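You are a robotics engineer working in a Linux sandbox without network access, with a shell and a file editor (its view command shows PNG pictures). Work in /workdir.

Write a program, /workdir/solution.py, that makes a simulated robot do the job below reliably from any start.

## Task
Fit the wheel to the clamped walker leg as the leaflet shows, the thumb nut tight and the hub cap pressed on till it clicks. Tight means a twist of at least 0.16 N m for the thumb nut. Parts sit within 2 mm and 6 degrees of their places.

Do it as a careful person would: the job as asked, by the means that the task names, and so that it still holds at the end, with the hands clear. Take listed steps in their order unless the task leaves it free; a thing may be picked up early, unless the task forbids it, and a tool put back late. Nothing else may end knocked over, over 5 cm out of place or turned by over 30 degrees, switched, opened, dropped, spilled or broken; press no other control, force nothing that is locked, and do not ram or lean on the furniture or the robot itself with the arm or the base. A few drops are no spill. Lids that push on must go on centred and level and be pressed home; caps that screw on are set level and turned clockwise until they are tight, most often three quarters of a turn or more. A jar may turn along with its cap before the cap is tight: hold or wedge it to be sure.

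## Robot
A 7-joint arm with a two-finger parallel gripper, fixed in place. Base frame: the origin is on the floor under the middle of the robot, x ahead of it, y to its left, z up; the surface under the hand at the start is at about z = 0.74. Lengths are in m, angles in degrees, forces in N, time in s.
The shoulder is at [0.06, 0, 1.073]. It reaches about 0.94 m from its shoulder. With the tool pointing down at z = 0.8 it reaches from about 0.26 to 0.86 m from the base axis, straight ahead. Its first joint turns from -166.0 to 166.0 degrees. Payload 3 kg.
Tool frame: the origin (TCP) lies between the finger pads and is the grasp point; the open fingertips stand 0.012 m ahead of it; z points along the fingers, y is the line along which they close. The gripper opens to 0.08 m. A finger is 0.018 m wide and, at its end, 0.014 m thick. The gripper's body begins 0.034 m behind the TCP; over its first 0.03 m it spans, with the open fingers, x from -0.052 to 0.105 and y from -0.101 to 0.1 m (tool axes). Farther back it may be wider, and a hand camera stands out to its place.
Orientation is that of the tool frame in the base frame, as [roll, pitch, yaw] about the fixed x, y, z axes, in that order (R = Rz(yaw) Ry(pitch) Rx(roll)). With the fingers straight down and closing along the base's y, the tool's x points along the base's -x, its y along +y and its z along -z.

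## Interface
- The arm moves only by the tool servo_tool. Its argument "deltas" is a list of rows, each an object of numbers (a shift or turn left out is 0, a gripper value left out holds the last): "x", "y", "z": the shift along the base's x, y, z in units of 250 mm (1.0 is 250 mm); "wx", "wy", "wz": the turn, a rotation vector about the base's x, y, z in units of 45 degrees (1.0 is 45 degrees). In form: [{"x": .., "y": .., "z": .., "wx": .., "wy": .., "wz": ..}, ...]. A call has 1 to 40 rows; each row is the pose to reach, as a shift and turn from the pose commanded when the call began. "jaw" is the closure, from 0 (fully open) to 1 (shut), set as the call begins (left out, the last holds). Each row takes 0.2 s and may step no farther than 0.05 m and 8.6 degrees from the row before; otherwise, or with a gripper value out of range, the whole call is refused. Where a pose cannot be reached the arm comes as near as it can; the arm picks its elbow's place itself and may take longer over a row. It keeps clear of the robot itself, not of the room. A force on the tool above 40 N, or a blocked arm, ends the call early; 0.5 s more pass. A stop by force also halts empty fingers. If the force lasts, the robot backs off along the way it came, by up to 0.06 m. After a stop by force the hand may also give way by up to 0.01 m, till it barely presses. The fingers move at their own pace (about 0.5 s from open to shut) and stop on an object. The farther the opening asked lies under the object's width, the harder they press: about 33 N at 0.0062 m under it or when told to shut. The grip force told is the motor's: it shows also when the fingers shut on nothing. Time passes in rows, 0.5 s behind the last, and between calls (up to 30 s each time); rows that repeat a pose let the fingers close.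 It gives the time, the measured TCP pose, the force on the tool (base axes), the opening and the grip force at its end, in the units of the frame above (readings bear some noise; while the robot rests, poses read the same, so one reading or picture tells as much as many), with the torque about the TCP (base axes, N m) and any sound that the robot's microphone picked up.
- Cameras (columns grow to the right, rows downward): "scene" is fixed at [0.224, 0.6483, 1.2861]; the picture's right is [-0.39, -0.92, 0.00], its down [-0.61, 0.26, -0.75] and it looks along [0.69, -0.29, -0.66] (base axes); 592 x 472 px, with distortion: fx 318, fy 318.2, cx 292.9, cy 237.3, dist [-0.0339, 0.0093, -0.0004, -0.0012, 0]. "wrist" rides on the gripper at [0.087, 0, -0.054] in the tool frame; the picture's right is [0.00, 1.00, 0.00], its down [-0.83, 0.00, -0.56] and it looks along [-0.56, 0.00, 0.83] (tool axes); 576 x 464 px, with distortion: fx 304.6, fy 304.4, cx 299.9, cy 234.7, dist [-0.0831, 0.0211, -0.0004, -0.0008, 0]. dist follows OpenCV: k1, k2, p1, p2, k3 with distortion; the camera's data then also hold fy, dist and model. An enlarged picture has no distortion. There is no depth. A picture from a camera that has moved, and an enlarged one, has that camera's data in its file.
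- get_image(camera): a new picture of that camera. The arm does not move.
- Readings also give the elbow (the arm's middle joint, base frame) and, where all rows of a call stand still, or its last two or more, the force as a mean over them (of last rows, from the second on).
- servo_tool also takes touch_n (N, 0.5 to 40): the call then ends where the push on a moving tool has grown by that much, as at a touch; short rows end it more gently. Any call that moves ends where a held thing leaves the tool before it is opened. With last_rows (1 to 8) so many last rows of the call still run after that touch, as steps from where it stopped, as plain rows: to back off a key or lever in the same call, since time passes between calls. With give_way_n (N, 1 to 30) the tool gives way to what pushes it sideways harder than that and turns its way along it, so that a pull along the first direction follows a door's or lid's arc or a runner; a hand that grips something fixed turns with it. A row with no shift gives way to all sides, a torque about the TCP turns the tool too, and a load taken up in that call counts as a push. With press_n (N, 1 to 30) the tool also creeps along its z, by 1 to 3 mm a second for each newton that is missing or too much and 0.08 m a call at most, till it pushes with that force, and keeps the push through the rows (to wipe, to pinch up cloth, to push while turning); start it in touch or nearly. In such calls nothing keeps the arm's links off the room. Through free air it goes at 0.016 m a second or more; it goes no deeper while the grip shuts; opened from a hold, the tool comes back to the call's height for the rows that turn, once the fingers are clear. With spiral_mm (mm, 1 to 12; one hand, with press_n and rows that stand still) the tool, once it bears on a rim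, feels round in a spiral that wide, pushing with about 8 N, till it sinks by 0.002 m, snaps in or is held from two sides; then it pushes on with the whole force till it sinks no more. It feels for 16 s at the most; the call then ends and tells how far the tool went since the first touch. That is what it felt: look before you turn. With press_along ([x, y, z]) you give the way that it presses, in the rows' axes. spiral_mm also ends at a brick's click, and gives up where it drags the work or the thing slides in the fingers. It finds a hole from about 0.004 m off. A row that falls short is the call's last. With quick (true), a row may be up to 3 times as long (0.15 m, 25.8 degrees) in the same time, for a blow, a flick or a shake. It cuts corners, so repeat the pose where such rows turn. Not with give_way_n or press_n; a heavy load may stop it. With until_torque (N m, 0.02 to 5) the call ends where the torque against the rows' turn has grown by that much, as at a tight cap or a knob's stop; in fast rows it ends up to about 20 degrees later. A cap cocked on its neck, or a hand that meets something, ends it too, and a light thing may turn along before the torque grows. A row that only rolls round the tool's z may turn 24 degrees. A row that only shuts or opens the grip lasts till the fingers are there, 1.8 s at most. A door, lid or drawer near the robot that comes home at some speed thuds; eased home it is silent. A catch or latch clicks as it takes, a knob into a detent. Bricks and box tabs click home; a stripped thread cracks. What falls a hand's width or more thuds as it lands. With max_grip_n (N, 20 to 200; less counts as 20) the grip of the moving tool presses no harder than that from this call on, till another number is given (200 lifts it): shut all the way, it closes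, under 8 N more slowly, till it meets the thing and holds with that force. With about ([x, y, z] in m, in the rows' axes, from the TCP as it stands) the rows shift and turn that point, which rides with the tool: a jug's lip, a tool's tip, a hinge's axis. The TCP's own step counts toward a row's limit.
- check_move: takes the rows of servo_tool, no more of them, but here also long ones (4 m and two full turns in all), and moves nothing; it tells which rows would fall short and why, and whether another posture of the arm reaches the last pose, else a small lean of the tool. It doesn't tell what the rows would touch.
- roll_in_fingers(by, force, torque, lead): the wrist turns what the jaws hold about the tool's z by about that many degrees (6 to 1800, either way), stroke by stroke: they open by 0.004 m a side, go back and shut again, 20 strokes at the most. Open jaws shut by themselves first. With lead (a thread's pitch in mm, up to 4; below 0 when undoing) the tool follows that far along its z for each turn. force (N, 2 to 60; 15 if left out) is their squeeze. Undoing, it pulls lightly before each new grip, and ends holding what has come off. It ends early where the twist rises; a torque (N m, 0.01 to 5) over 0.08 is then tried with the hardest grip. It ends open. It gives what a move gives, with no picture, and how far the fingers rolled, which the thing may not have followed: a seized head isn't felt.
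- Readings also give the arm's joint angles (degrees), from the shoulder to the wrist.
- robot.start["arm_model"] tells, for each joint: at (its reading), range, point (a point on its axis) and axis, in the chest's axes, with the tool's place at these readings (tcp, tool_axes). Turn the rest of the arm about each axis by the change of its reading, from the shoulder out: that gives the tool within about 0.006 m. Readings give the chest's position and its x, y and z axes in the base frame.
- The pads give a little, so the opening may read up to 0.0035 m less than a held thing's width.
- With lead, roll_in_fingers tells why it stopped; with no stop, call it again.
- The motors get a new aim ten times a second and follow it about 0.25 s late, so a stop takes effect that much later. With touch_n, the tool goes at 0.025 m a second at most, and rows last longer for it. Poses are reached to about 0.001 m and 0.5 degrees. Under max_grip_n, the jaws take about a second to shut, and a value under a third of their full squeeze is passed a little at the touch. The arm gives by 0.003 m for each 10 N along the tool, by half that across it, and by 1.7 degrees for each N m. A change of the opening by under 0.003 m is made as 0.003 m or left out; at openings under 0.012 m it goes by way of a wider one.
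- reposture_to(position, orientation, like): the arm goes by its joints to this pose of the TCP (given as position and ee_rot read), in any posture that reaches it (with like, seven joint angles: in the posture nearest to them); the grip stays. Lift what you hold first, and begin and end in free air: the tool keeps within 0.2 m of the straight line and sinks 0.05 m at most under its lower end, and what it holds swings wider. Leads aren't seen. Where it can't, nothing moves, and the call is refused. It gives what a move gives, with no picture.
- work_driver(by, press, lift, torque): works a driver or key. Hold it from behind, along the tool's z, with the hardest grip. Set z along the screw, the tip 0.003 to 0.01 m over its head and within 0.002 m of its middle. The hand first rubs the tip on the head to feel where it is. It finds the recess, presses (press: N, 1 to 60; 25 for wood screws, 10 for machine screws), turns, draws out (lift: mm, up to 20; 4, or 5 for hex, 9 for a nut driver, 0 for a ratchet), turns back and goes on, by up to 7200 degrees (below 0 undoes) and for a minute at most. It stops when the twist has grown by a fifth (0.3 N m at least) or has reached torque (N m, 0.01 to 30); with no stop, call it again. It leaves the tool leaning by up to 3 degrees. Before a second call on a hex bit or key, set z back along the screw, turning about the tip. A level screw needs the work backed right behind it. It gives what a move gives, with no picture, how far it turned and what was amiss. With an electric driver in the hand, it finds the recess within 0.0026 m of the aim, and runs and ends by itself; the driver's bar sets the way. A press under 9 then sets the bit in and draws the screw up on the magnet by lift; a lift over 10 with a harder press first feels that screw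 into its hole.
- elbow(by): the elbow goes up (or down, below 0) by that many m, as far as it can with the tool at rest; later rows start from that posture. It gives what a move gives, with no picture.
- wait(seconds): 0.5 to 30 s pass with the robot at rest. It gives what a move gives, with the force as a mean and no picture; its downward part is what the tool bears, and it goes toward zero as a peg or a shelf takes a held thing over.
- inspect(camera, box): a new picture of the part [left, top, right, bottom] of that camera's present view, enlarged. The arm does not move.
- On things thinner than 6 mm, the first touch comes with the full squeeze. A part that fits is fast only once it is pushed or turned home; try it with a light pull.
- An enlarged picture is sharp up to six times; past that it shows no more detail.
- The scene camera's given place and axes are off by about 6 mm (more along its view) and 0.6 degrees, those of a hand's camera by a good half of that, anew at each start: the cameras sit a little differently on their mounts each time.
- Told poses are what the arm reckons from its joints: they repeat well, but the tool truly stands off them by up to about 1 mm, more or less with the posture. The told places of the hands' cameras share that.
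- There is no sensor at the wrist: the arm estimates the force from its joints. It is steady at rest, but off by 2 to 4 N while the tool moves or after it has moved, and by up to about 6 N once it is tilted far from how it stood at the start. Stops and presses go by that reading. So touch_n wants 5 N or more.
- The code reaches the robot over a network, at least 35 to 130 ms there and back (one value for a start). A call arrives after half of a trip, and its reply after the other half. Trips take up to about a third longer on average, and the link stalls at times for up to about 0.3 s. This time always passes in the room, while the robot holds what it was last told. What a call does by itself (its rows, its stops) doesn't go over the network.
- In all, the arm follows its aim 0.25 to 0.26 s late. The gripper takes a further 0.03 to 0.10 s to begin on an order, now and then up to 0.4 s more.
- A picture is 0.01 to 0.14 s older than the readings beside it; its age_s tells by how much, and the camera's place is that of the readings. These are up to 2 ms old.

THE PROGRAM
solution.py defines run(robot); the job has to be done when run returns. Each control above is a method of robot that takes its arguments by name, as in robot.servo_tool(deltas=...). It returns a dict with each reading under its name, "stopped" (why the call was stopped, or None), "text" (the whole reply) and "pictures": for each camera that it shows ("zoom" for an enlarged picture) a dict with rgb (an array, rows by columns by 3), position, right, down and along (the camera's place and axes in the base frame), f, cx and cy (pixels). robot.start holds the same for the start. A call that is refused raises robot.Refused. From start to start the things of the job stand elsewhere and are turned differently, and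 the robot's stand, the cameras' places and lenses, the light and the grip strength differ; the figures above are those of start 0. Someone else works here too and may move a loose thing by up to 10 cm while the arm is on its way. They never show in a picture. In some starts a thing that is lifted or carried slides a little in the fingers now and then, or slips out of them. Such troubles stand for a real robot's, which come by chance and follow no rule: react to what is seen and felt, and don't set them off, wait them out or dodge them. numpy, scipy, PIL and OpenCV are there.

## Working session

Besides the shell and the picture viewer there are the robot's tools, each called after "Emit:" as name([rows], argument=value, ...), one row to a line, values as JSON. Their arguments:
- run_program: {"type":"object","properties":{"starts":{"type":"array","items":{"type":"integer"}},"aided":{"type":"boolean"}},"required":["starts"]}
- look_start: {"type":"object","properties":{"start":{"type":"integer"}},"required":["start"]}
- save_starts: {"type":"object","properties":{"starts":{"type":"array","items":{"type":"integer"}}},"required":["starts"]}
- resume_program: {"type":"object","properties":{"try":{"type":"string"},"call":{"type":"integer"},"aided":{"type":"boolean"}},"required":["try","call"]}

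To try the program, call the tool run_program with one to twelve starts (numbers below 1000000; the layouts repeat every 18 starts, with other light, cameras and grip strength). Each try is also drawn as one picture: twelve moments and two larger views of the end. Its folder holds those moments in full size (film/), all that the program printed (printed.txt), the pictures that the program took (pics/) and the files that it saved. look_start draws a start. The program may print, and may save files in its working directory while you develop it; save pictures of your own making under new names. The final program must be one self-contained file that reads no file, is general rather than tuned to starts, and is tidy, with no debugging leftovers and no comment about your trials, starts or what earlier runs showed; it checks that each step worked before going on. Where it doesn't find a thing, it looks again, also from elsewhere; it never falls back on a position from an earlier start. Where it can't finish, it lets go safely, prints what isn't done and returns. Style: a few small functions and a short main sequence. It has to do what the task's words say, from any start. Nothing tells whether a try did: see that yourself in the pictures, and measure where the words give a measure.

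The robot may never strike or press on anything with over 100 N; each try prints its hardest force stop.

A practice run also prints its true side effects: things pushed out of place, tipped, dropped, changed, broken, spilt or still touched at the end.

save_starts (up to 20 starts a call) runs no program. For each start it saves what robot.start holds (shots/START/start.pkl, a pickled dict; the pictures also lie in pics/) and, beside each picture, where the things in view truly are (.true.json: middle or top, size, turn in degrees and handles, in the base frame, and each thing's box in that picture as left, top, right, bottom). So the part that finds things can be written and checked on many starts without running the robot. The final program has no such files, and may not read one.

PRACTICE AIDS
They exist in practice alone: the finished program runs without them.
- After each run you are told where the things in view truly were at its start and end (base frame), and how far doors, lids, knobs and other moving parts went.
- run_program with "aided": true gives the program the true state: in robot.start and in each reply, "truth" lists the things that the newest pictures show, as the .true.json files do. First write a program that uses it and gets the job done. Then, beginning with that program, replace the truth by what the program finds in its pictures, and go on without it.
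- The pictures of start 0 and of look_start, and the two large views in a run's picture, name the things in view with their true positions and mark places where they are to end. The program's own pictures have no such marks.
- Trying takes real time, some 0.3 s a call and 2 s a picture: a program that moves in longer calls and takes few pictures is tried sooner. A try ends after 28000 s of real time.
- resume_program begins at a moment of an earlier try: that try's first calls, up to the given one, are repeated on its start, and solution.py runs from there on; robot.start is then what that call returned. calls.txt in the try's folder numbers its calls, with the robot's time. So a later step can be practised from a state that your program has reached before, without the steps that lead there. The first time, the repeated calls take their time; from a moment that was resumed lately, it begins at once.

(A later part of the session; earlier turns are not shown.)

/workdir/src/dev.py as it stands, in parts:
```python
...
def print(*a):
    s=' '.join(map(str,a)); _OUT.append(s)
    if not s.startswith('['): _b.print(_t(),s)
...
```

Emit:
run_program(starts=[7,16,17,113,131,114,115,116,117,118,119,120])

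```text
start 7: the program ran to its end; ended at 482 s after 254 calls; force stops 0; side effects: none; picture: runs/017_start7/film.png
truly, at the start (base frame, m): spacer sleeve middle [0.489, 0.441, 0.756], turned -110.0 degrees; wheel bearing middle [0.405, 0.22, 0.759], turned -90.0 degrees; walker wheel middle [0.415, 0.565, 0.766], turned -34.0 degrees; wheel bearing middle [0.48, 0.22, 0.759], turned -90.0 degrees; brass washer middle [0.405, 0.295, 0.758], turned -90.0 degrees; thumb nut middle [0.411, 0.342, 0.755], turned -177.0 degrees; hub cap middle [0.487, 0.335, 0.757], turned -56.0 degrees; clamped walker leg middle [0.565, 0.333, 0.806], turned -90.0 degrees; wheel kit board middle [0.48, 0.42, 0.75], turned -90.0 degrees
truly, at the end (base frame, m): walker wheel middle [0.565, 0.441, 0.834], turned -34.0 degrees; hub cap middle [0.565, 0.44, 0.868], turned -56.0 degrees; clamped walker leg middle [0.565, 0.333, 0.806], turned -90.0 degrees; wheel kit board middle [0.48, 0.42, 0.75], turned -90.0 degrees; walker wheel leaflet middle [0.84, 0.403, 0.873], turned -87.0 degrees
[ 480.4] The wheel is fitted, the thumb nut is tight and the hub cap has clicked on.
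[ 482.3] pictures 44 cpu 45.2 wall 455

start 16: the program ran to its end; ended at 464 s after 235 calls; force stops 0; side effects: none; picture: runs/017_start16/film.png
truly, at the start (base frame, m): spacer sleeve middle [0.5, 0.415, 0.756], turned -23.0 degrees; wheel bearing middle [0.405, 0.17, 0.759], turned -90.0 degrees; walker wheel middle [0.488, 0.533, 0.766], turned -56.0 degrees; wheel bearing middle [0.48, 0.17, 0.759], turned -90.0 degrees; brass washer middle [0.405, 0.245, 0.758], turned -90.0 degrees; thumb nut middle [0.388, 0.321, 0.755], turned 29.0 degrees; hub cap middle [0.457, 0.329, 0.757], turned -144.0 degrees; clamped walker leg middle [0.565, 0.282, 0.806], turned -90.0 degrees; wheel kit board middle [0.48, 0.37, 0.75], turned -90.0 degrees; day cup middle [0.56, -0.024, 0.755], turned -90.0 degrees; day cup middle [0.63, -0.003, 0.755], turned -90.0 degrees; day cup middle [0.56, -0.097, 0.755], turned -90.0 degrees
truly, at the end (base frame, m): walker wheel middle [0.565, 0.39, 0.834], turned -56.0 degrees; hub cap middle [0.565, 0.39, 0.868], turned -134.0 degrees; clamped walker leg middle [0.565, 0.283, 0.806], turned -90.0 degrees; wheel kit board middle [0.48, 0.37, 0.75], turned -90.0 degrees; walker wheel leaflet middle [0.816, 0.472, 0.873], turned -83.0 degrees
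[ 462.1] The wheel is fitted, the thumb nut is tight and the hub cap has clicked on.
[ 463.9] pictures 42 cpu 43.7 wall 431

start 17: the program ran to its end; ended at 499 s after 255 calls; force stops 0; side effects: none; picture: runs/017_start17/film.png
truly, at the start (base frame, m): spacer sleeve middle [0.443, 0.497, 0.756], turned 7.0 degrees; wheel bearing middle [0.405, 0.27, 0.759], turned -90.0 degrees; walker wheel middle [0.386, 0.632, 0.766], turned -19.0 degrees; wheel bearing middle [0.48, 0.27, 0.759], turned -90.0 degrees; brass washer middle [0.405, 0.345, 0.758], turned -90.0 degrees; thumb nut middle [0.383, 0.466, 0.755], turned 164.0 degrees; hub cap middle [0.465, 0.444, 0.757], turned 89.0 degrees
truly, at the end (base frame, m): walker wheel middle [0.565, 0.49, 0.834], turned -16.0 degrees; hub cap middle [0.565, 0.49, 0.868], turned 88.0 degrees; clamped walker leg middle [0.565, 0.383, 0.806], turned -90.0 degrees; wheel kit board middle [0.48, 0.47, 0.75], turned -90.0 degrees; walker wheel leaflet middle [0.818, 0.36, 0.873], turned -95.0 degrees
[ 496.6] The wheel is fitted, the thumb nut is tight and the hub cap has clicked on.
[ 498.6] pictures 44 cpu 42.9 wall 466

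start 113: the program ran to its end; ended at 510 s after 272 calls; force stops 0; side effects: none; picture: runs/017_start113/film.png
truly, at the start (base frame, m): spacer sleeve middle [0.665, -0.137, 0.756], turned -133.0 degrees; wheel bearing middle [0.477, -0.237, 0.759], turned -135.0 degrees; walker wheel middle [0.801, 0.03, 0.766], turned -81.0 degrees; wheel bearing middle [0.53, -0.29, 0.759], turned -135.0 degrees; brass washer middle [0.53, -0.184, 0.758], turned -135.0 degrees; thumb nut middle [0.591, -0.146, 0.755], turned 163.0 degrees; hub cap middle [0.714, -0.12, 0.757], turned 129.0 degrees; wheel kit board middle [0.672, -0.148, 0.75], turned -135.0 degrees
truly, at the end (base frame, m): walker wheel middle [0.747, -0.195, 0.834], turned -81.0 degrees; hub cap middle [0.746, -0.195, 0.868], turned 128.0 degrees; clamped walker leg middle [0.67, -0.27, 0.806], turned -135.0 degrees; wheel kit board middle [0.672, -0.149, 0.75], turned -135.0 degrees; walker wheel leaflet middle [0.836, -0.465, 0.873], turned -128.0 degrees
[ 108.1] Another attempt is needed: the bearing is not in the fingers.
[ 508.4] The wheel is fitted, the thumb nut is tight and the hub cap has clicked on.
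[ 510.3] pictures 53 cpu 56.0 wall 491

start 131: the program ran to its end; ended at 513 s after 261 calls; force stops 0; side effects: none; picture: runs/017_start131/film.png
truly, at the start (base frame, m): spacer sleeve middle [0.665, -0.137, 0.756], turned -133.0 degrees; wheel bearing middle [0.477, -0.237, 0.759], turned -135.0 degrees; walker wheel middle [0.801, 0.03, 0.766], turned -81.0 degrees; wheel bearing middle [0.53, -0.29, 0.759], turned -135.0 degrees; brass washer middle [0.53, -0.184, 0.758], turned -135.0 degrees; thumb nut middle [0.591, -0.146, 0.755], turned 163.0 degrees; hub cap middle [0.714, -0.12, 0.757], turned 129.0 degrees; day cup middle [0.398, -0.535, 0.755], turned -135.0 degrees; day cup middle [0.346, -0.587, 0.755], turned -135.0 degrees; day cup middle [0.45, -0.484, 0.755], turned -135.0 degrees; day cup middle [0.463, -0.569, 0.755], turned -135.0 degrees; day cup middle [0.412, -0.62, 0.755], turned -135.0 degrees; day cup middle [0.514, -0.518, 0.755], turned -135.0 degrees
truly, at the end (base frame, m): walker wheel middle [0.747, -0.195, 0.834], turned -81.0 degrees; hub cap middle [0.746, -0.195, 0.868], turned 124.0 degrees; clamped walker leg middle [0.67, -0.271, 0.806], turned -135.0 degrees; wheel kit board middle [0.672, -0.149, 0.75], turned -135.0 degrees; walker wheel leaflet middle [0.836, -0.465, 0.873], turned -128.0 degrees
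[ 511.4] The wheel is fitted, the thumb nut is tight and the hub cap has clicked on.
[ 513.3] pictures 45 cpu 45.0 wall 477

start 114: the program ran to its end; ended at 509 s after 258 calls; force stops 0; side effects: none; picture: runs/017_start114/film.png
truly, at the start (base frame, m): spacer sleeve middle [0.38, 0.449, 0.756], turned -17.0 degrees; wheel bearing middle [0.405, 0.22, 0.759], turned -90.0 degrees; walker wheel middle [0.505, 0.608, 0.766], turned -136.0 degrees; wheel bearing middle [0.48, 0.22, 0.759], turned -90.0 degrees; brass washer middle [0.405, 0.295, 0.758], turned -90.0 degrees; thumb nut middle [0.444, 0.409, 0.755], turned 132.0 degrees; hub cap middle [0.47, 0.476, 0.757], turned 133.0 degrees; clamped walker leg middle [0.565, 0.332, 0.806], turned -90.0 degrees; day cup middle [0.56, 0.026, 0.755], turned -90.0 degrees; day cup middle [0.63, 0.047, 0.755], turned -90.0 degrees; wheel kit board middle [0.48, 0.42, 0.75], turned -90.0 degrees; timer battery middle [0.71, 0.033, 0.769], turned -90.0 degrees; walker wheel leaflet middle [0.811, 0.35, 0.873], turned -74.0 degrees; day cup middle [0.56, -0.047, 0.755], turned -90.0 degrees; day cup middle [0.63, -0.025, 0.755], turned -90.0 degrees; timer battery middle [0.71, -0.013, 0.769], turned -90.0 degrees
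truly, at the end (base frame, m): walker wheel middle [0.566, 0.44, 0.834], turned -136.0 degrees; hub cap middle [0.565, 0.44, 0.868], turned 133.0 degrees; clamped walker leg middle [0.565, 0.333, 0.806], turned -90.0 degrees; wheel kit board middle [0.48, 0.42, 0.75], turned -90.0 degrees; walker wheel leaflet middle [0.811, 0.35, 0.873], turned -74.0 degrees
[ 506.6] The wheel is fitted, the thumb nut is tight and the hub cap has clicked on.
[ 508.6] pictures 45 cpu 44.9 wall 448

start 115: the program ran to its end; ended at 530 s after 251 calls; force stops 0; side effects: none; picture: runs/017_start115/film.png
truly, at the start (base frame, m): spacer sleeve middle [0.489, 0.441, 0.756], turned -110.0 degrees; wheel bearing middle [0.405, 0.22, 0.759], turned -90.0 degrees; walker wheel middle [0.415, 0.565, 0.766], turned -34.0 degrees; wheel bearing middle [0.48, 0.22, 0.759], turned -90.0 degrees; brass washer middle [0.405, 0.295, 0.758], turned -90.0 degrees; thumb nut middle [0.411, 0.342, 0.755], turned -177.0 degrees; hub cap middle [0.487, 0.335, 0.757], turned -56.0 degrees; wheel kit board middle [0.48, 0.42, 0.75], turned -90.0 degrees
truly, at the end (base frame, m): walker wheel middle [0.565, 0.44, 0.834], turned -34.0 degrees; hub cap middle [0.565, 0.44, 0.868], turned -56.0 degrees; clamped walker leg middle [0.565, 0.333, 0.806], turned -90.0 degrees; wheel kit board middle [0.48, 0.42, 0.75], turned -90.0 degrees; walker wheel leaflet middle [0.84, 0.402, 0.873], turned -87.0 degrees
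[ 134.0] Another attempt is needed: the hub cap is not in the fingers.
[ 528.3] The wheel is fitted, the thumb nut is tight and the hub cap has clicked on.
[ 530.2] pictures 51 cpu 56.1 wall 515

start 116: the program ran to its end; ended at 573 s after 305 calls; force stops 0; side effects: none; picture: runs/017_start116/film.png
truly, at the start (base frame, m): spacer sleeve middle [0.392, 0.336, 0.756], turned 55.0 degrees; wheel bearing middle [0.405, 0.17, 0.759], turned -90.0 degrees; walker wheel middle [0.372, 0.545, 0.766], turned 62.0 degrees; wheel bearing middle [0.48, 0.17, 0.759], turned -90.0 degrees; brass washer middle [0.405, 0.245, 0.758], turned -90.0 degrees; thumb nut middle [0.454, 0.331, 0.755], turned 130.0 degrees; hub cap middle [0.468, 0.423, 0.757], turned 66.0 degrees; wheel kit board middle [0.48, 0.37, 0.75], turned -90.0 degrees; clamped walker leg middle [0.565, 0.282, 0.806], turned -90.0 degrees
truly, at the end (base frame, m): walker wheel middle [0.566, 0.391, 0.834], turned 61.0 degrees; hub cap middle [0.565, 0.39, 0.868], turned 65.0 degrees; clamped walker leg middle [0.565, 0.283, 0.806], turned -90.0 degrees; wheel kit board middle [0.48, 0.37, 0.75], turned -90.0 degrees; walker wheel leaflet middle [0.852, 0.333, 0.873], turned -105.0 degrees
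[  74.7] Another attempt is needed: the spacer sleeve is not in the fingers.
[ 226.2] Another attempt is needed: the bearing is not in the fingers.
[ 570.9] The wheel is fitted, the thumb nut is tight and the hub cap has clicked on.
[ 572.7] pictures 63 cpu 70.3 wall 535

start 117: the program ran to its end; ended at 513 s after 256 calls; force stops 0; side effects: none; picture: runs/017_start117/film.png
truly, at the start (base frame, m): spacer sleeve middle [0.433, 0.449, 0.756], turned -169.0 degrees; wheel bearing middle [0.555, 0.23, 0.759], turned -45.0 degrees; walker wheel middle [0.385, 0.562, 0.766], turned -67.0 degrees; wheel bearing middle [0.608, 0.283, 0.759], turned -45.0 degrees; brass washer middle [0.502, 0.283, 0.758], turned -45.0 degrees; thumb nut middle [0.426, 0.319, 0.755], turned 61.0 degrees; hub cap middle [0.489, 0.413, 0.757], turned -76.0 degrees; wheel kit board middle [0.467, 0.424, 0.75], turned -45.0 degrees; clamped walker leg middle [0.589, 0.422, 0.806], turned -45.0 degrees
truly, at the end (base frame, m): walker wheel middle [0.513, 0.499, 0.834], turned -67.0 degrees; hub cap middle [0.513, 0.498, 0.868], turned -77.0 degrees; clamped walker leg middle [0.589, 0.422, 0.806], turned -45.0 degrees; wheel kit board middle [0.467, 0.424, 0.75], turned -45.0 degrees; walker wheel leaflet middle [0.698, 0.681, 0.873], turned -39.0 degrees
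[ 510.9] The wheel is fitted, the thumb nut is tight and the hub cap has clicked on.
[ 512.9] pictures 44 cpu 44.1 wall 469

start 118: the program ran to its end; ended at 512 s after 250 calls; force stops 0; side effects: none; picture: runs/017_start118/film.png
truly, at the start (base frame, m): spacer sleeve middle [0.391, 0.424, 0.756], turned 100.0 degrees; wheel bearing middle [0.355, 0.22, 0.759], turned -90.0 degrees; walker wheel middle [0.42, 0.622, 0.766], turned -109.0 degrees; wheel bearing middle [0.43, 0.22, 0.759], turned -90.0 degrees; brass washer middle [0.355, 0.295, 0.758], turned -90.0 degrees; thumb nut middle [0.402, 0.475, 0.755], turned 85.0 degrees; hub cap middle [0.425, 0.32, 0.757], turned -90.0 degrees; wheel kit board middle [0.43, 0.42, 0.75], turned -90.0 degrees; clamped walker leg middle [0.515, 0.332, 0.806], turned -90.0 degrees
truly, at the end (base frame, m): walker wheel middle [0.516, 0.44, 0.834], turned -109.0 degrees; hub cap middle [0.515, 0.44, 0.868], turned -90.0 degrees; clamped walker leg middle [0.515, 0.332, 0.806], turned -90.0 degrees; wheel kit board middle [0.43, 0.42, 0.75], turned -90.0 degrees; walker wheel leaflet middle [0.75, 0.497, 0.873], turned -92.0 degrees
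[ 510.3] The wheel is fitted, the thumb nut is tight and the hub cap has clicked on.
[ 512.3] pictures 44 cpu 44.2 wall 461

start 119: the program ran to its end; ended at 471 s after 243 calls; force stops 0; side effects: none; picture: runs/017_start119/film.png
truly, at the start (base frame, m): spacer sleeve middle [0.58, 0.423, 0.756], turned 142.0 degrees; wheel bearing middle [0.505, 0.22, 0.759], turned -90.0 degrees; walker wheel middle [0.483, 0.528, 0.766], turned 178.0 degrees; wheel bearing middle [0.58, 0.22, 0.759], turned -90.0 degrees; brass washer middle [0.505, 0.295, 0.758], turned -90.0 degrees; thumb nut middle [0.505, 0.427, 0.755], turned 54.0 degrees; hub cap middle [0.575, 0.32, 0.757], turned -90.0 degrees; wheel kit board middle [0.58, 0.42, 0.75], turned -90.0 degrees; clamped walker leg middle [0.665, 0.333, 0.806], turned -90.0 degrees
truly, at the end (base frame, m): walker wheel middle [0.665, 0.44, 0.834], turned 178.0 degrees; hub cap middle [0.664, 0.44, 0.868], turned -90.0 degrees; clamped walker leg middle [0.665, 0.333, 0.806], turned -90.0 degrees; wheel kit board middle [0.58, 0.42, 0.75], turned -90.0 degrees; walker wheel leaflet middle [0.947, 0.437, 0.873], turned -109.0 degrees
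[ 469.0] The wheel is fitted, the thumb nut is tight and the hub cap has clicked on.
[ 470.9] pictures 43 cpu 43.4 wall 430

start 120: the program ran to its end; ended at 495 s after 251 calls; force stops 0; side effects: none; picture: runs/017_start120/film.png
truly, at the start (base frame, m): wheel bearing middle [0.455, 0.32, 0.759], turned -90.0 degrees; walker wheel middle [0.457, 0.693, 0.766], turned 6.0 degrees; wheel bearing middle [0.53, 0.32, 0.759], turned -90.0 degrees; brass washer middle [0.455, 0.395, 0.758], turned -90.0 degrees; thumb nut middle [0.472, 0.456, 0.755], turned 77.0 degrees; hub cap middle [0.527, 0.499, 0.757], turned 73.0 degrees; day cup middle [0.61, 0.053, 0.755], turned -90.0 degrees; day cup middle [0.61, 0.126, 0.755], turned -90.0 degrees; day cup middle [0.61, -0.02, 0.755], turned -90.0 degrees; day cup middle [0.68, 0.075, 0.755], turned -90.0 degrees; day cup middle [0.68, 0.147, 0.755], turned -90.0 degrees; day cup middle [0.68, 0.003, 0.755], turned -90.0 degrees; timer battery middle [0.76, 0.087, 0.769], turned -90.0 degrees; timer battery middle [0.76, 0.133, 0.769], turned -90.0 degrees; battery block middle [0.76, 0.11, 0.749], turned -90.0 degrees; day cup middle [0.753, 0.0, 0.755], turned -90.0 degrees
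truly, at the end (base frame, m): walker wheel middle [0.615, 0.54, 0.834], turned -24.0 degrees; hub cap middle [0.615, 0.54, 0.868], turned 41.0 degrees; clamped walker leg middle [0.615, 0.433, 0.806], turned -90.0 degrees; wheel kit board middle [0.53, 0.52, 0.75], turned -90.0 degrees; walker wheel leaflet middle [0.846, 0.632, 0.873], turned -82.0 degrees
[ 139.2] Another attempt is needed: the hub cap is not in the fingers.
[ 493.4] The wheel is fitted, the thumb nut is tight and the hub cap has clicked on.
[ 495.4] pictures 51 cpu 57.7 wall 491
```

```bash
cd /workdir && cp -r src src_v1 && for s in 113 115 116 120; do echo == $s; grep -v 'plan_grasp\|   seen\|NOT SEEN.*height' runs/017_start$s/trace.txt | grep -B2 -A5 'Another' | cut -c1-150 | grep -v 'survey\|height_on'; done; echo; grep -H 'NOT SEEN' runs/017_start*/trace.txt | grep -v 'height_on' | cut -c10-110; grep -H 'thread_on.*False\|push_home' runs/017*/trace.txt | cut -c10-120; grep -c 'touch' runs/017*/trace.txt | sed 's/.*://' | tr '\n' ' '; grep -h 'turn_nut_home' runs/017_start*/trace.txt | awk '{printf "%s ", $NF}';  grep -h measure_hold runs/017_start*/trace.txt | python3 -c "
import sys,re,numpy as np
print()
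for l in sys.stdin:
    m=re.findall(r'H\(\[(.*?)\] ax \[(.*?)\]',l)
    if len(m)==2:
        a,b=[np.array((x+' '+y).split(),float) for x,y in m]
        if abs(a-b).max()>1.2: print(l.strip()[9:150])
"
```

```text
== 113
[  97.0] look_closely  bearing [ 0.477  -0.2373  0.7618] -> S([ 0.4775 -0.2364  0.7618] tilt 0.1 q1.00) 
[ 106.9]    ! heard: thud | stopped in row 5: the held thing left the tool [ 0.615  -0.2148  0.9127] [ 1.5  0.7 -1.4] 0.0
Another attempt is needed: the bearing is not in the fingers.
[ 128.8] look_closely  bearing [ 0.5305 -0.2899  0.7618] -> S([ 0.5306 -0.2894  0.762 ] tilt 0.1 q1.00) 
[ 139.5] measure_hold  bearing H([-0.   0.   6.5] ax [-0.1 -0. ] lean 0) -> H([-0.  -0.   6.1] ax [-0.1 -0. ] lean 0) 
[ 147.9] thread_on  0.8337 -> True [ 0.7461 -0.1943  0.834 ] [1.8 0.4 1.8]
== 115
[ 127.0] look_closely  hub cap [0.4885 0.335  0.7617] -> S([0.4878 0.3351 0.7614] tilt 0.2 q0.98) 
Another attempt is needed: the hub cap is not in the fingers.
[ 158.6] look_closely  wheel [0.4175 0.565  0.7845] -> S([0.4155 0.565  0.7846] tilt 0.4 q0.75) 
[ 169.2] measure_hold  wheel H([-0.1  0.   1.1] ax [0.1 0.2] lean 0) -> H([-0.1 -0.   1.1] ax [0.1 0.2] lean 0) 
[ 179.2] thread_on  0.8533 -> True [0.5657 0.4403 0.8537] [-0.4  0.   0.8]
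== 116
[  68.0] look_closely  spacer sleeve [0.3916 0.3363 0.7632] -> S([0.3921 0.3364 0.763 ] tilt 0.5 q0.72) 
Another attempt is needed: the spacer sleeve is not in the fingers.
[ 100.6] look_closely  spacer sleeve [0.364  0.2781 0.7632] -> S([0.3639 0.2786 0.763 ] tilt 0.6 q0.69) 
[ 111.5] measure_hold  spacer sleeve H([ 0.1 -0.   1.2] ax [ 0.  -0.1] lean 0) -> H([ 0.1  0.  -0. ] ax [ 0.  -0.1] lean 0) 
[ 120.4] thread_on  0.8352 -> True [0.5649 0.3906 0.8355] [-0.8  0.4 -0.4]
--
[ 217.1] look_closely  bearing [0.4048 0.1695 0.7632] -> S([0.405  0.1701 0.7632] tilt 0.2 q1.00) 
[ 225.1]    ! stopped in row 3: the held thing left the tool [0.4049 0.171  0.8466] [-0.6  1.9 -1.8] 0.0
Another attempt is needed: the bearing is not in the fingers.
[ 248.1] look_closely  bearing [0.3814 0.1893 0.7632] -> S([0.3826 0.1858 0.756 ] tilt 0.1 q1.00) 
[ 259.4] measure_hold  bearing H([0.6 0.  6.3] ax [ 0.  -0.1] lean 0) -> H([0.6 0.  5. ] ax [ 0.  -0.1] lean 0) 
[ 264.2] thread_on  0.8650 -> True [0.5651 0.3903 0.8646] [-0.3  0.9 -3.1]
== 120
[ 132.3] look_closely  hub cap [0.5268 0.5005 0.7608] -> S([0.5267 0.4994 0.7609] tilt 0.2 q0.99) 
Another attempt is needed: the hub cap is not in the fingers.
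[ 165.8] look_closely  wheel [0.4554 0.6947 0.7836] -> S([0.4563 0.6926 0.7836] tilt 0.2 q0.64) 
[ 177.4] measure_hold  wheel H([0.  0.  1.6] ax [-8.1 -0. ] lean 8) -> H([0.  0.  1.5] ax [-8.1 -0. ] lean 8) 
[ 187.6] thread_on  0.8529 -> True [0.6145 0.54   0.8531] [-0.8 -0.5 -0.9]

start116/trace.txt:[ 281.4] push_home  upper bearing 0.0030 -> True 
start119/trace.txt:[ 195.5] push_home  upper bearing 0.0029 -> True 
3 2 1 4 1 2 3 2 3 1 1 3 0.3405 0.5176 0.3043 0.4290 0.3505 0.3776 0.3362 0.3129 0.3367 0.5214 0.3867 0.4219 
measure_hold  hub cap H([0.4 0.  4.7] ax [0. 0.] lean 0) -> H([0.4 0.  2.5] ax [0. 0.] lean 0)
measure_hold  bearing H([0.6 0.  6.3] ax [ 0.  -0.1] lean 0) -> H([0.6 0.  5. ] ax [ 0.  -0.1] lean 0)
measure_hold  hub cap H([-0.   0.   5.1] ax [ 0.3 -0.1] lean 0) -> H([-0.   0.   3.8] ax [ 0.3 -0.1] lean 0)
measure_hold  hub cap H([-0.1 -0.   4.9] ax [ 0.1 -0.1] lean 0) -> H([-0.1 -0.   3.4] ax [ 0.1 -0.1] lean 0)
measure_hold  hub cap H([ 0.  -0.   4.8] ax [-0. -0.] lean 0) -> H([ 0.  -0.   3.4] ax [-0. -0.] lean 0)
measure_hold  hub cap H([0.1 0.  4.8] ax [-0.1 -0. ] lean 0) -> H([3.5 0.  4.4] ax [ 5.5 -2.4] lean 0)
measure_hold  hub cap H([0.5 0.  5. ] ax [-0.2 -0.1] lean 0) -> H([ 0.5 -0.   3.8] ax [-0.2 -0.1] lean 0)
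measure_hold  hub cap H([-0.4  0.   4.9] ax [-0.1  0. ] lean 0) -> H([-0.4  0.   3.3] ax [-0.1  0. ] lean 0)
```

```bash
cd /workdir && ls && cat build.sh && wc -l src/*.py && cat src/a_head.py src/b_vision.py
```

```text
ana.py
base.py
build.sh
cal1.py
exp_base.py
final.py
geo.py
geo2.py
lay.py
mont.py
mount0.npy
pics
pics.py
runs
shots
show.py
solution.py
src
src_v1
start0
vis.py
#!/bin/sh
cd /workdir
cat src/a_head.py src/b_vision.py src/c_arm.py src/d_bench.py src/e_hand.py src/f_steps.py > final.py
if [ "$1" = final ]; then cp final.py solution.py; else cat final.py src/dev.py > solution.py; fi
python3 -m pyflakes final.py 2>/dev/null; python3 -c "import solution"; wc -l final.py
  140 src/a_head.py
  195 src/b_vision.py
  152 src/c_arm.py
  226 src/d_bench.py
   75 src/dev.py
  145 src/e_hand.py
  165 src/f_steps.py
 1098 total
"""Fit a wheel to the clamped walker leg, in the leaflet's order.

Sleeve, bearing, wheel, bearing, washer, thumb nut and hub cap go on the upright
axle. All of them are round, so each is found by fitting its circles in enlarged
pictures of the hand camera: where it lies, how it sits in the fingers and where
it has come to rest. Lengths are in m and angles in degrees.
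"""
from collections import namedtuple

import cv2
import numpy as np
from numpy.linalg import norm
from scipy.optimize import least_squares
from scipy.spatial import cKDTree
from scipy.spatial.transform import Rotation

UP = np.array([0.0, 0.0, 1.0])
MM = 0.001

# ---------------------------------------------------------------- the kit

# A round edge: its radius, its depth under the part's top face, and whether
# only the half towards the camera shows.
Ring = namedtuple("Ring", "radius depth near", defaults=(0.0, False))
# A part's place is the middle of its top face. "band" is a ring of that face
# with the given colour, "grip" the height of the TCP over it when gripping.
Part = namedtuple("Part", "name width radius height grip colour band rings")

SLEEVE = Part("spacer sleeve", 19 * MM, 9.5 * MM, 14 * MM, 1 * MM, "black", (5.8 * MM, 8.6 * MM),
              (Ring(9.47 * MM), Ring(5.25 * MM), Ring(9.5 * MM, 13.8 * MM, True)))
BEARING = Part("bearing", 22 * MM, 11 * MM, 7 * MM, 6.5 * MM, "red", (7.2 * MM, 8.6 * MM),
               (Ring(9.43 * MM), Ring(6.27 * MM)))
WHEEL = Part("wheel", 36 * MM, 63.5 * MM, 34 * MM, 1.5 * MM, "grey", (22 * MM, 42 * MM),
             (Ring(18 * MM), Ring(12.6 * MM), Ring(51.8 * MM, 5.9 * MM), Ring(47.8 * MM, 5.9 * MM)))
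WASHER = Part("washer", 24 * MM, 12 * MM, 2 * MM, 8 * MM, "brass", (5.5 * MM, 10.5 * MM),
              (Ring(11.96 * MM), Ring(4.43 * MM)))
NUT = Part("thumb nut", 27 * MM, 13.5 * MM, 13 * MM, 2 * MM, "grey", (5.5 * MM, 11 * MM),
           (Ring(12.52 * MM), Ring(4.38 * MM)))
CAP = Part("hub cap", 35 * MM, 17.6 * MM, 11.2 * MM, 4.7 * MM, "red", (0.0, 14 * MM),
           (Ring(17.55 * MM), Ring(17.55 * MM, 11.2 * MM, True)))
LOOSE_PARTS = (WHEEL, CAP, BEARING, WASHER, NUT, SLEEVE)  # the easiest to tell first

# The leaflet's steps, each with the height of the part's place over the axle's tip.
Step = namedtuple("Step", "name part seat")
STEPS = (Step("spacer sleeve", SLEEVE, -49.2 * MM), Step("lower bearing", BEARING, -42.2 * MM),
         Step("wheel", WHEEL, -13.1 * MM), Step("upper bearing", BEARING, -11.3 * MM),
         Step("washer", WASHER, -9.3 * MM), Step("thumb nut", NUT, 4.6 * MM),
         Step("hub cap", CAP, 6.9 * MM))
WHEEL_STEP = STEPS[2]

AXLE_RINGS = (Ring(3.03 * MM), Ring(9.08 * MM, 63.3 * MM))  # the tip and the collar
AXLE_RADIUS = 4 * MM
AXLE_HEIGHT = 115 * MM             # of its tip over the board
PEG_HEIGHT = 7 * MM                # the bearings and the washer lie on pegs
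BOARD_SIZE = np.array([0.54, 0.29])
BOARD_THICKNESS = 9 * MM
AXLE_ON_BOARD = np.array([0.02, -0.085])
# Plate, tube and clamps: (from, to) along the leg from the axle, half width, height.
LEG_BOXES = ((-0.215, 0.035, 0.040, 0.012), (-0.250, 0.028, 0.014, 0.052),
             (-0.195, -0.080, 0.032, 0.063))
THREAD_PITCH_MM = 1.25
TIGHT_NM = 0.16
NUT_GRIP_N = 34                    # lets the fingers slide round the tight nut rather than strip it
SEAT_TOLERANCE = 1.6 * MM

# ---------------------------------------------------------------- the hand

FINGERTIP = 12.4 * MM              # ahead of the TCP
PALM = 34 * MM                     # behind the TCP
# Body, rear bracket, camera and wrist as (low corner, high corner) in tool axes.
HAND_BOXES = (((-0.023, -0.102, -0.100), (0.023, 0.102, -0.034)),
              ((-0.053, -0.020, -0.090), (-0.023, 0.020, -0.044)),
              ((0.068, -0.016, -0.085), (0.106, 0.016, -0.046)),
              ((-0.050, -0.080, -0.140), (0.080, 0.050, -0.104)))
WRIST = 0.207                      # the wrist joint behind the TCP
EASY_REACH = 0.775                 # of the wrist from the first joint's axis, fingers down
GRIP_ROOM = 13 * MM                # the jaws open this much wider than a part
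LOOK_HEIGHT = 75 * MM              # of the TCP over a part for a close look


class Stuck(Exception):
    """The job cannot go on."""


class Missed(Exception):
    """This attempt at a step failed; another may succeed."""


# ---------------------------------------------------------------- geometry

def unit(vector):
    return vector / norm(vector)


def heading(vector):
    return np.degrees(np.arctan2(vector[1], vector[0]))


def wrapped(angle):
    return (angle + 180) % 360 - 180


def turn(axis, angle):
    return Rotation.from_rotvec(np.asarray(axis) * angle, degrees=True).as_matrix()


def tilt_of(axis):
    return np.degrees(np.arccos(np.clip(axis[2], -1, 1)))


def frame_on(axis):
    """The least rotation that takes the vertical to this axis."""
    normal = np.cross(UP, axis)
    return turn(unit(normal), tilt_of(axis)) if norm(normal) > 1e-9 else np.eye(3)


def pointing_down(yaw, lean=0.0):
    """Tool axes with the camera looking along yaw and the wrist leant to the camera's side."""
    return turn(UP, yaw) @ turn([0, 1, 0], -lean) @ np.diag([-1.0, 1.0, -1.0])


def at_height(point, z):
    return np.array([point[0], point[1], z])


def apart(first, second):
    """The level distance between places."""
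    return norm((first - second)[..., :2], axis=-1)


def circle(count, axis=UP):
    """Unit vectors all round an axis."""
    angles = np.linspace(0, 2 * np.pi, count, endpoint=False)
    return np.column_stack([np.cos(angles), np.sin(angles)]) @ frame_on(axis)[:, :2].T


def disc(centre, radius):
    return np.vstack([centre + r * circle(48) for r in np.arange(radius, 0, -6 * MM)])


# ---------------------------------------------------------------- pictures

Sighting = namedtuple("Sighting", "centre axis quality")


def camera_pose(picture):
    axes = np.column_stack([picture["right"], picture["down"], picture["along"]])
    return np.array(picture["position"], float), Rotation.from_matrix(axes).as_matrix()


class View:
    """A picture with its lens and the camera's place and axes."""

    def __init__(self, picture, place, axes):
        self.rgb = picture["rgb"]
        self.place, self.axes = place, axes
        self.focal = np.array([picture["f"], picture.get("fy", picture["f"])])
        self.middle = np.array([picture["cx"], picture["cy"]])
        self.distortion = np.array(picture.get("dist", np.zeros(5)), float)

    def pixels(self, points):
        """Where points fall in the picture; far outside if they are beside or behind it."""
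        local = (points - self.place) @ self.axes
        flat = local[..., :2] / np.maximum(local[..., 2:], 1e-6)
        x, y = flat[..., :1], flat[..., 1:]
        r2 = np.minimum(x * x + y * y, 3.0)
        k1, k2, p1, p2, k3 = self.distortion
        skew = np.concatenate([2 * p1 * x * y + p2 * (r2 + 2 * x * x),
                               2 * p2 * x * y + p1 * (r2 + 2 * y * y)], -1)
        bent = flat * (1 + r2 * (k1 + r2 * (k2 + r2 * k3))) + skew
        return np.where(r2 < 3.0, bent * self.focal + self.middle, -1e3)

    def on_plane(self, pixels, point, normal):
        """Where pixels of an enlarged (undistorted) picture meet a plane."""
        rays = np.column_stack([(pixels - self.middle) / self.focal, np.ones(len(pixels))]) @ self.axes.T
        return self.place + rays * ((point - self.place) @ normal / (rays @ normal))[:, None]

    def colours(self, points):
        """The colours at a grid of points, NaN outside the picture."""
        pixels = self.pixels(points).astype(np.float32)
        rgb = self.rgb.astype(np.float32)
        steps = norm(np.diff(pixels[len(pixels) // 2], axis=0), axis=-1)
        blur = 0.35 * float(np.clip(np.median(steps), 2.0, 10.0))
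        return cv2.remap(cv2.GaussianBlur(rgb, (0, 0), blur), pixels[..., 0], pixels[..., 1],
                         cv2.INTER_LINEAR, borderValue=(np.nan,) * 3)


def plane_grid(centre, frame, half, step):
    """A grid of points on the plane through centre that the frame's x and y span."""
    nx, ny = np.round(np.broadcast_to(half, 2) / step).astype(int)
    x, y = np.meshgrid(np.arange(-nx, nx + 1) * step, np.arange(-ny, ny + 1) * step)
    return centre + x[..., None] * frame[:, 0] + y[..., None] * frame[:, 1]


def mosaic(views, points):
    """The colours at a grid of points, each from the first view that shows it."""
    colours = views[0].colours(points)
    for view in views[1:]:
        colours = np.where(np.isnan(colours), view.colours(points), colours)
    return colours


def greenness(rgb):
    return np.nan_to_num((rgb[..., 1] - np.maximum(rgb[..., 0], rgb[..., 2])) / (rgb[..., 1] + 15))


def band_colour(views, part, centre, axis):
    """The median colour of the part's coloured band, were it at this place."""
    points = centre + circle(60, axis)[:, None] * np.linspace(*part.band, 12)[:, None]
    colours = mosaic(views, points).reshape(-1, 3)
    colours = colours[~np.isnan(colours[:, 0])]
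    return np.median(colours, axis=0) if len(colours) else np.array([0.0, 255.0, 0.0])


def has_colour(part, rgb):
    red, green, blue = rgb + 8
    neutral = 0.85 < red / green < 1.35 and 0.6 < blue / green < 1.2
    return {"red": red > 1.5 * max(green, blue),
            "brass": 0.85 < red / green < 1.9 and (blue < 0.6 * green or green > 200),  # or in a glare
            "grey": neutral,
            "black": neutral and green < 130}[part.colour]


def edge_directions(colours):
    """Each pixel's edge direction as a doubled angle, of length 1 at a clear edge and 0 at none."""
    smooth = cv2.GaussianBlur(np.sqrt(colours + 4), (5, 5), 0.8)
    gy, gx = np.gradient(smooth, axis=(0, 1))
    xx, yy, xy = (gx * gx).sum(-1), (gy * gy).sum(-1), (gx * gy).sum(-1)
    return [np.nan_to_num(f / (xx + yy + 0.03)) for f in (xx - yy, 2 * xy)]


def ring_match(directions, radius, towards=None):
    """How well a circle of this radius in pixels (or its half towards a side) fits round each pixel."""
    size = int(radius) + 3
    y, x = np.mgrid[-size:size + 1, -size:size + 1]
    weight = np.exp(-((np.hypot(x, y) - radius) / 0.9) ** 2)
    if towards is not None:
        weight = weight * (x * towards[0] + y * towards[1] > 0.3 * radius)
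    angle = 2 * np.arctan2(y, x)
    return sum(cv2.filter2D(field, -1, (weight * wave / weight.sum()).astype(np.float32),
                            borderType=cv2.BORDER_CONSTANT)
               for field, wave in zip(directions, (np.cos(angle), np.sin(angle))))


def ring_scores(views, rings, centre, frame, half, step):
    """Places on a grid round centre, and how well the rings fit at each in views from one spot."""
    margin = int(max(ring.radius for ring in rings) / step) + 4
    grid = plane_grid(centre, frame, np.add(half, margin * step), step)
    towards = unit((views[0].place - centre) @ frame[:, :2])
    directions = {depth: edge_directions(mosaic(views, grid - depth * frame[:, 2]))
                  for depth in {ring.depth for ring in rings}}
    scores = np.mean([ring_match(directions[ring.depth], ring.radius / step, towards if ring.near else None)
                      for ring in rings], axis=0)
    inner = np.s_[margin:-margin, margin:-margin]
    return grid[inner], scores[inner]


def peaks(places, scores, least, apart):
    """The local bests of a score map, best first, as (score, place)."""
    best = (scores >= cv2.dilate(scores, np.ones((apart, apart)))) & (scores > least)
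    return sorted(zip(scores[best], places[best]), key=lambda peak: -peak[0])


def ring_edges(view, ring, centre, axis, window, axle=None):
    """The pixels of the strongest edge within a window along a ring, and how many were sought."""
    spokes = circle(90, axis)
    middle = centre - ring.depth * axis
    towards = view.place - middle
    towards = unit(towards - (towards @ axis) * axis)
    shown = spokes @ towards > 0.3 if ring.near else np.ones(len(spokes), bool)
    if axle is not None and middle[2] < axle[2] - MM:
        aside = np.abs(spokes @ np.cross(axis, towards)) * ring.radius
        shown &= (spokes @ towards > 0) | (aside > 1.6 * AXLE_RADIUS)
    spokes = spokes[shown]
    offsets = np.linspace(-window, window, 25)
    colours = view.colours(middle + spokes[:, None] * (ring.radius + offsets)[:, None])
    slope = norm(np.gradient(np.sqrt(colours + 4), offsets, axis=1), axis=-1)
    inside = ~np.isnan(slope).any(1)
    spokes, slope = spokes[inside], slope[inside] + 1e-9
    weight = (slope / slope.max(1, keepdims=True)) ** 8
    radii = ring.radius + weight @ offsets / weight.sum(1)
    clear = (slope.max(1) * 2 * window > 0.35) & (np.abs(slope.argmax(1) - 12) < 11)
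    return view.pixels(middle + spokes[clear] * radii[clear, None]), len(spokes)


def ring_misfit(view, ring, pixels, centre, axis):
    middle = centre - ring.depth * axis
    return norm(view.on_plane(pixels, middle, axis) - middle, axis=1) - ring.radius


def fit_rings(views, rings, centre, axis, leeway=(3 * MM, 3.0), axle=None):
    """Refine a rough place and axis, each loosely held within its leeway, to the rings' edges."""
    frame = frame_on(axis)
    pairs = [(view, ring) for view in views for ring in rings]
    fine = [max(0.1 * MM, 0.005 * ring.radius) for _, ring in pairs]

    def pose(x):
        return centre + x[:3] * leeway[0], unit(frame @ [*np.radians(x[3:] * leeway[1]), 1.0])

    def misfits(x):
        return np.concatenate([ring_misfit(view, ring, pixels, *pose(x)) / scale
                               for (view, ring), (pixels, _), scale in zip(pairs, edges, fine)])

    x = np.zeros(5)
    for width in (7, 5, 4, 4):
        edges = [ring_edges(view, ring, *pose(x), width * scale, axle)
                 for (view, ring), scale in zip(pairs, fine)]
        x = least_squares(lambda x: np.r_[np.arcsinh(misfits(x) * 2) / 2, x], x, max_nfev=20).x
    sought = max(sum(count for _, count in edges), 60 * len(views))
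    return Sighting(*pose(x), np.sum(np.abs(misfits(x)) < 1.0) / sought)


def find_part(view, part, guesses, half, axle=None):
    """The best fit of a part within half of any guessed (place, axis), or None."""
    step = np.clip(part.radius / 45, 0.25 * MM, 0.5 * MM)
    rough = []
    for centre, axis in guesses:
        found = peaks(*ring_scores([view], part.rings, centre, frame_on(axis), half, step), 0.15, 9)
        rough += [(score, place, axis) for score, place in found[:2]]
    rough.sort(key=lambda guess: -guess[0])
    fits = [fit_rings([view], part.rings, place, axis, axle=axle) for _, place, axis in rough[:3]]
    least = 0.28 if part is WHEEL else 0.41  # the hub's edges are faint
    fits = [fit for fit in fits
            if fit.quality > least and has_colour(part, band_colour([view], part, fit.centre, fit.axis))]
    return max(fits, key=lambda fit: fit.quality, default=None)


def spot_parts(views, part, centre, frame, half):
    """The places, likeliest first, where a part may lie on a level plane."""
    rings = [ring for ring in part.rings if not ring.near]
    step = 1 * MM if part is WHEEL else 0.6 * MM
    found = peaks(*ring_scores(views, rings, centre, frame, half, step), 0.6, 15)
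    return [place for _, place in found[:30] if has_colour(part, band_colour(views, part, place, UP))]
```

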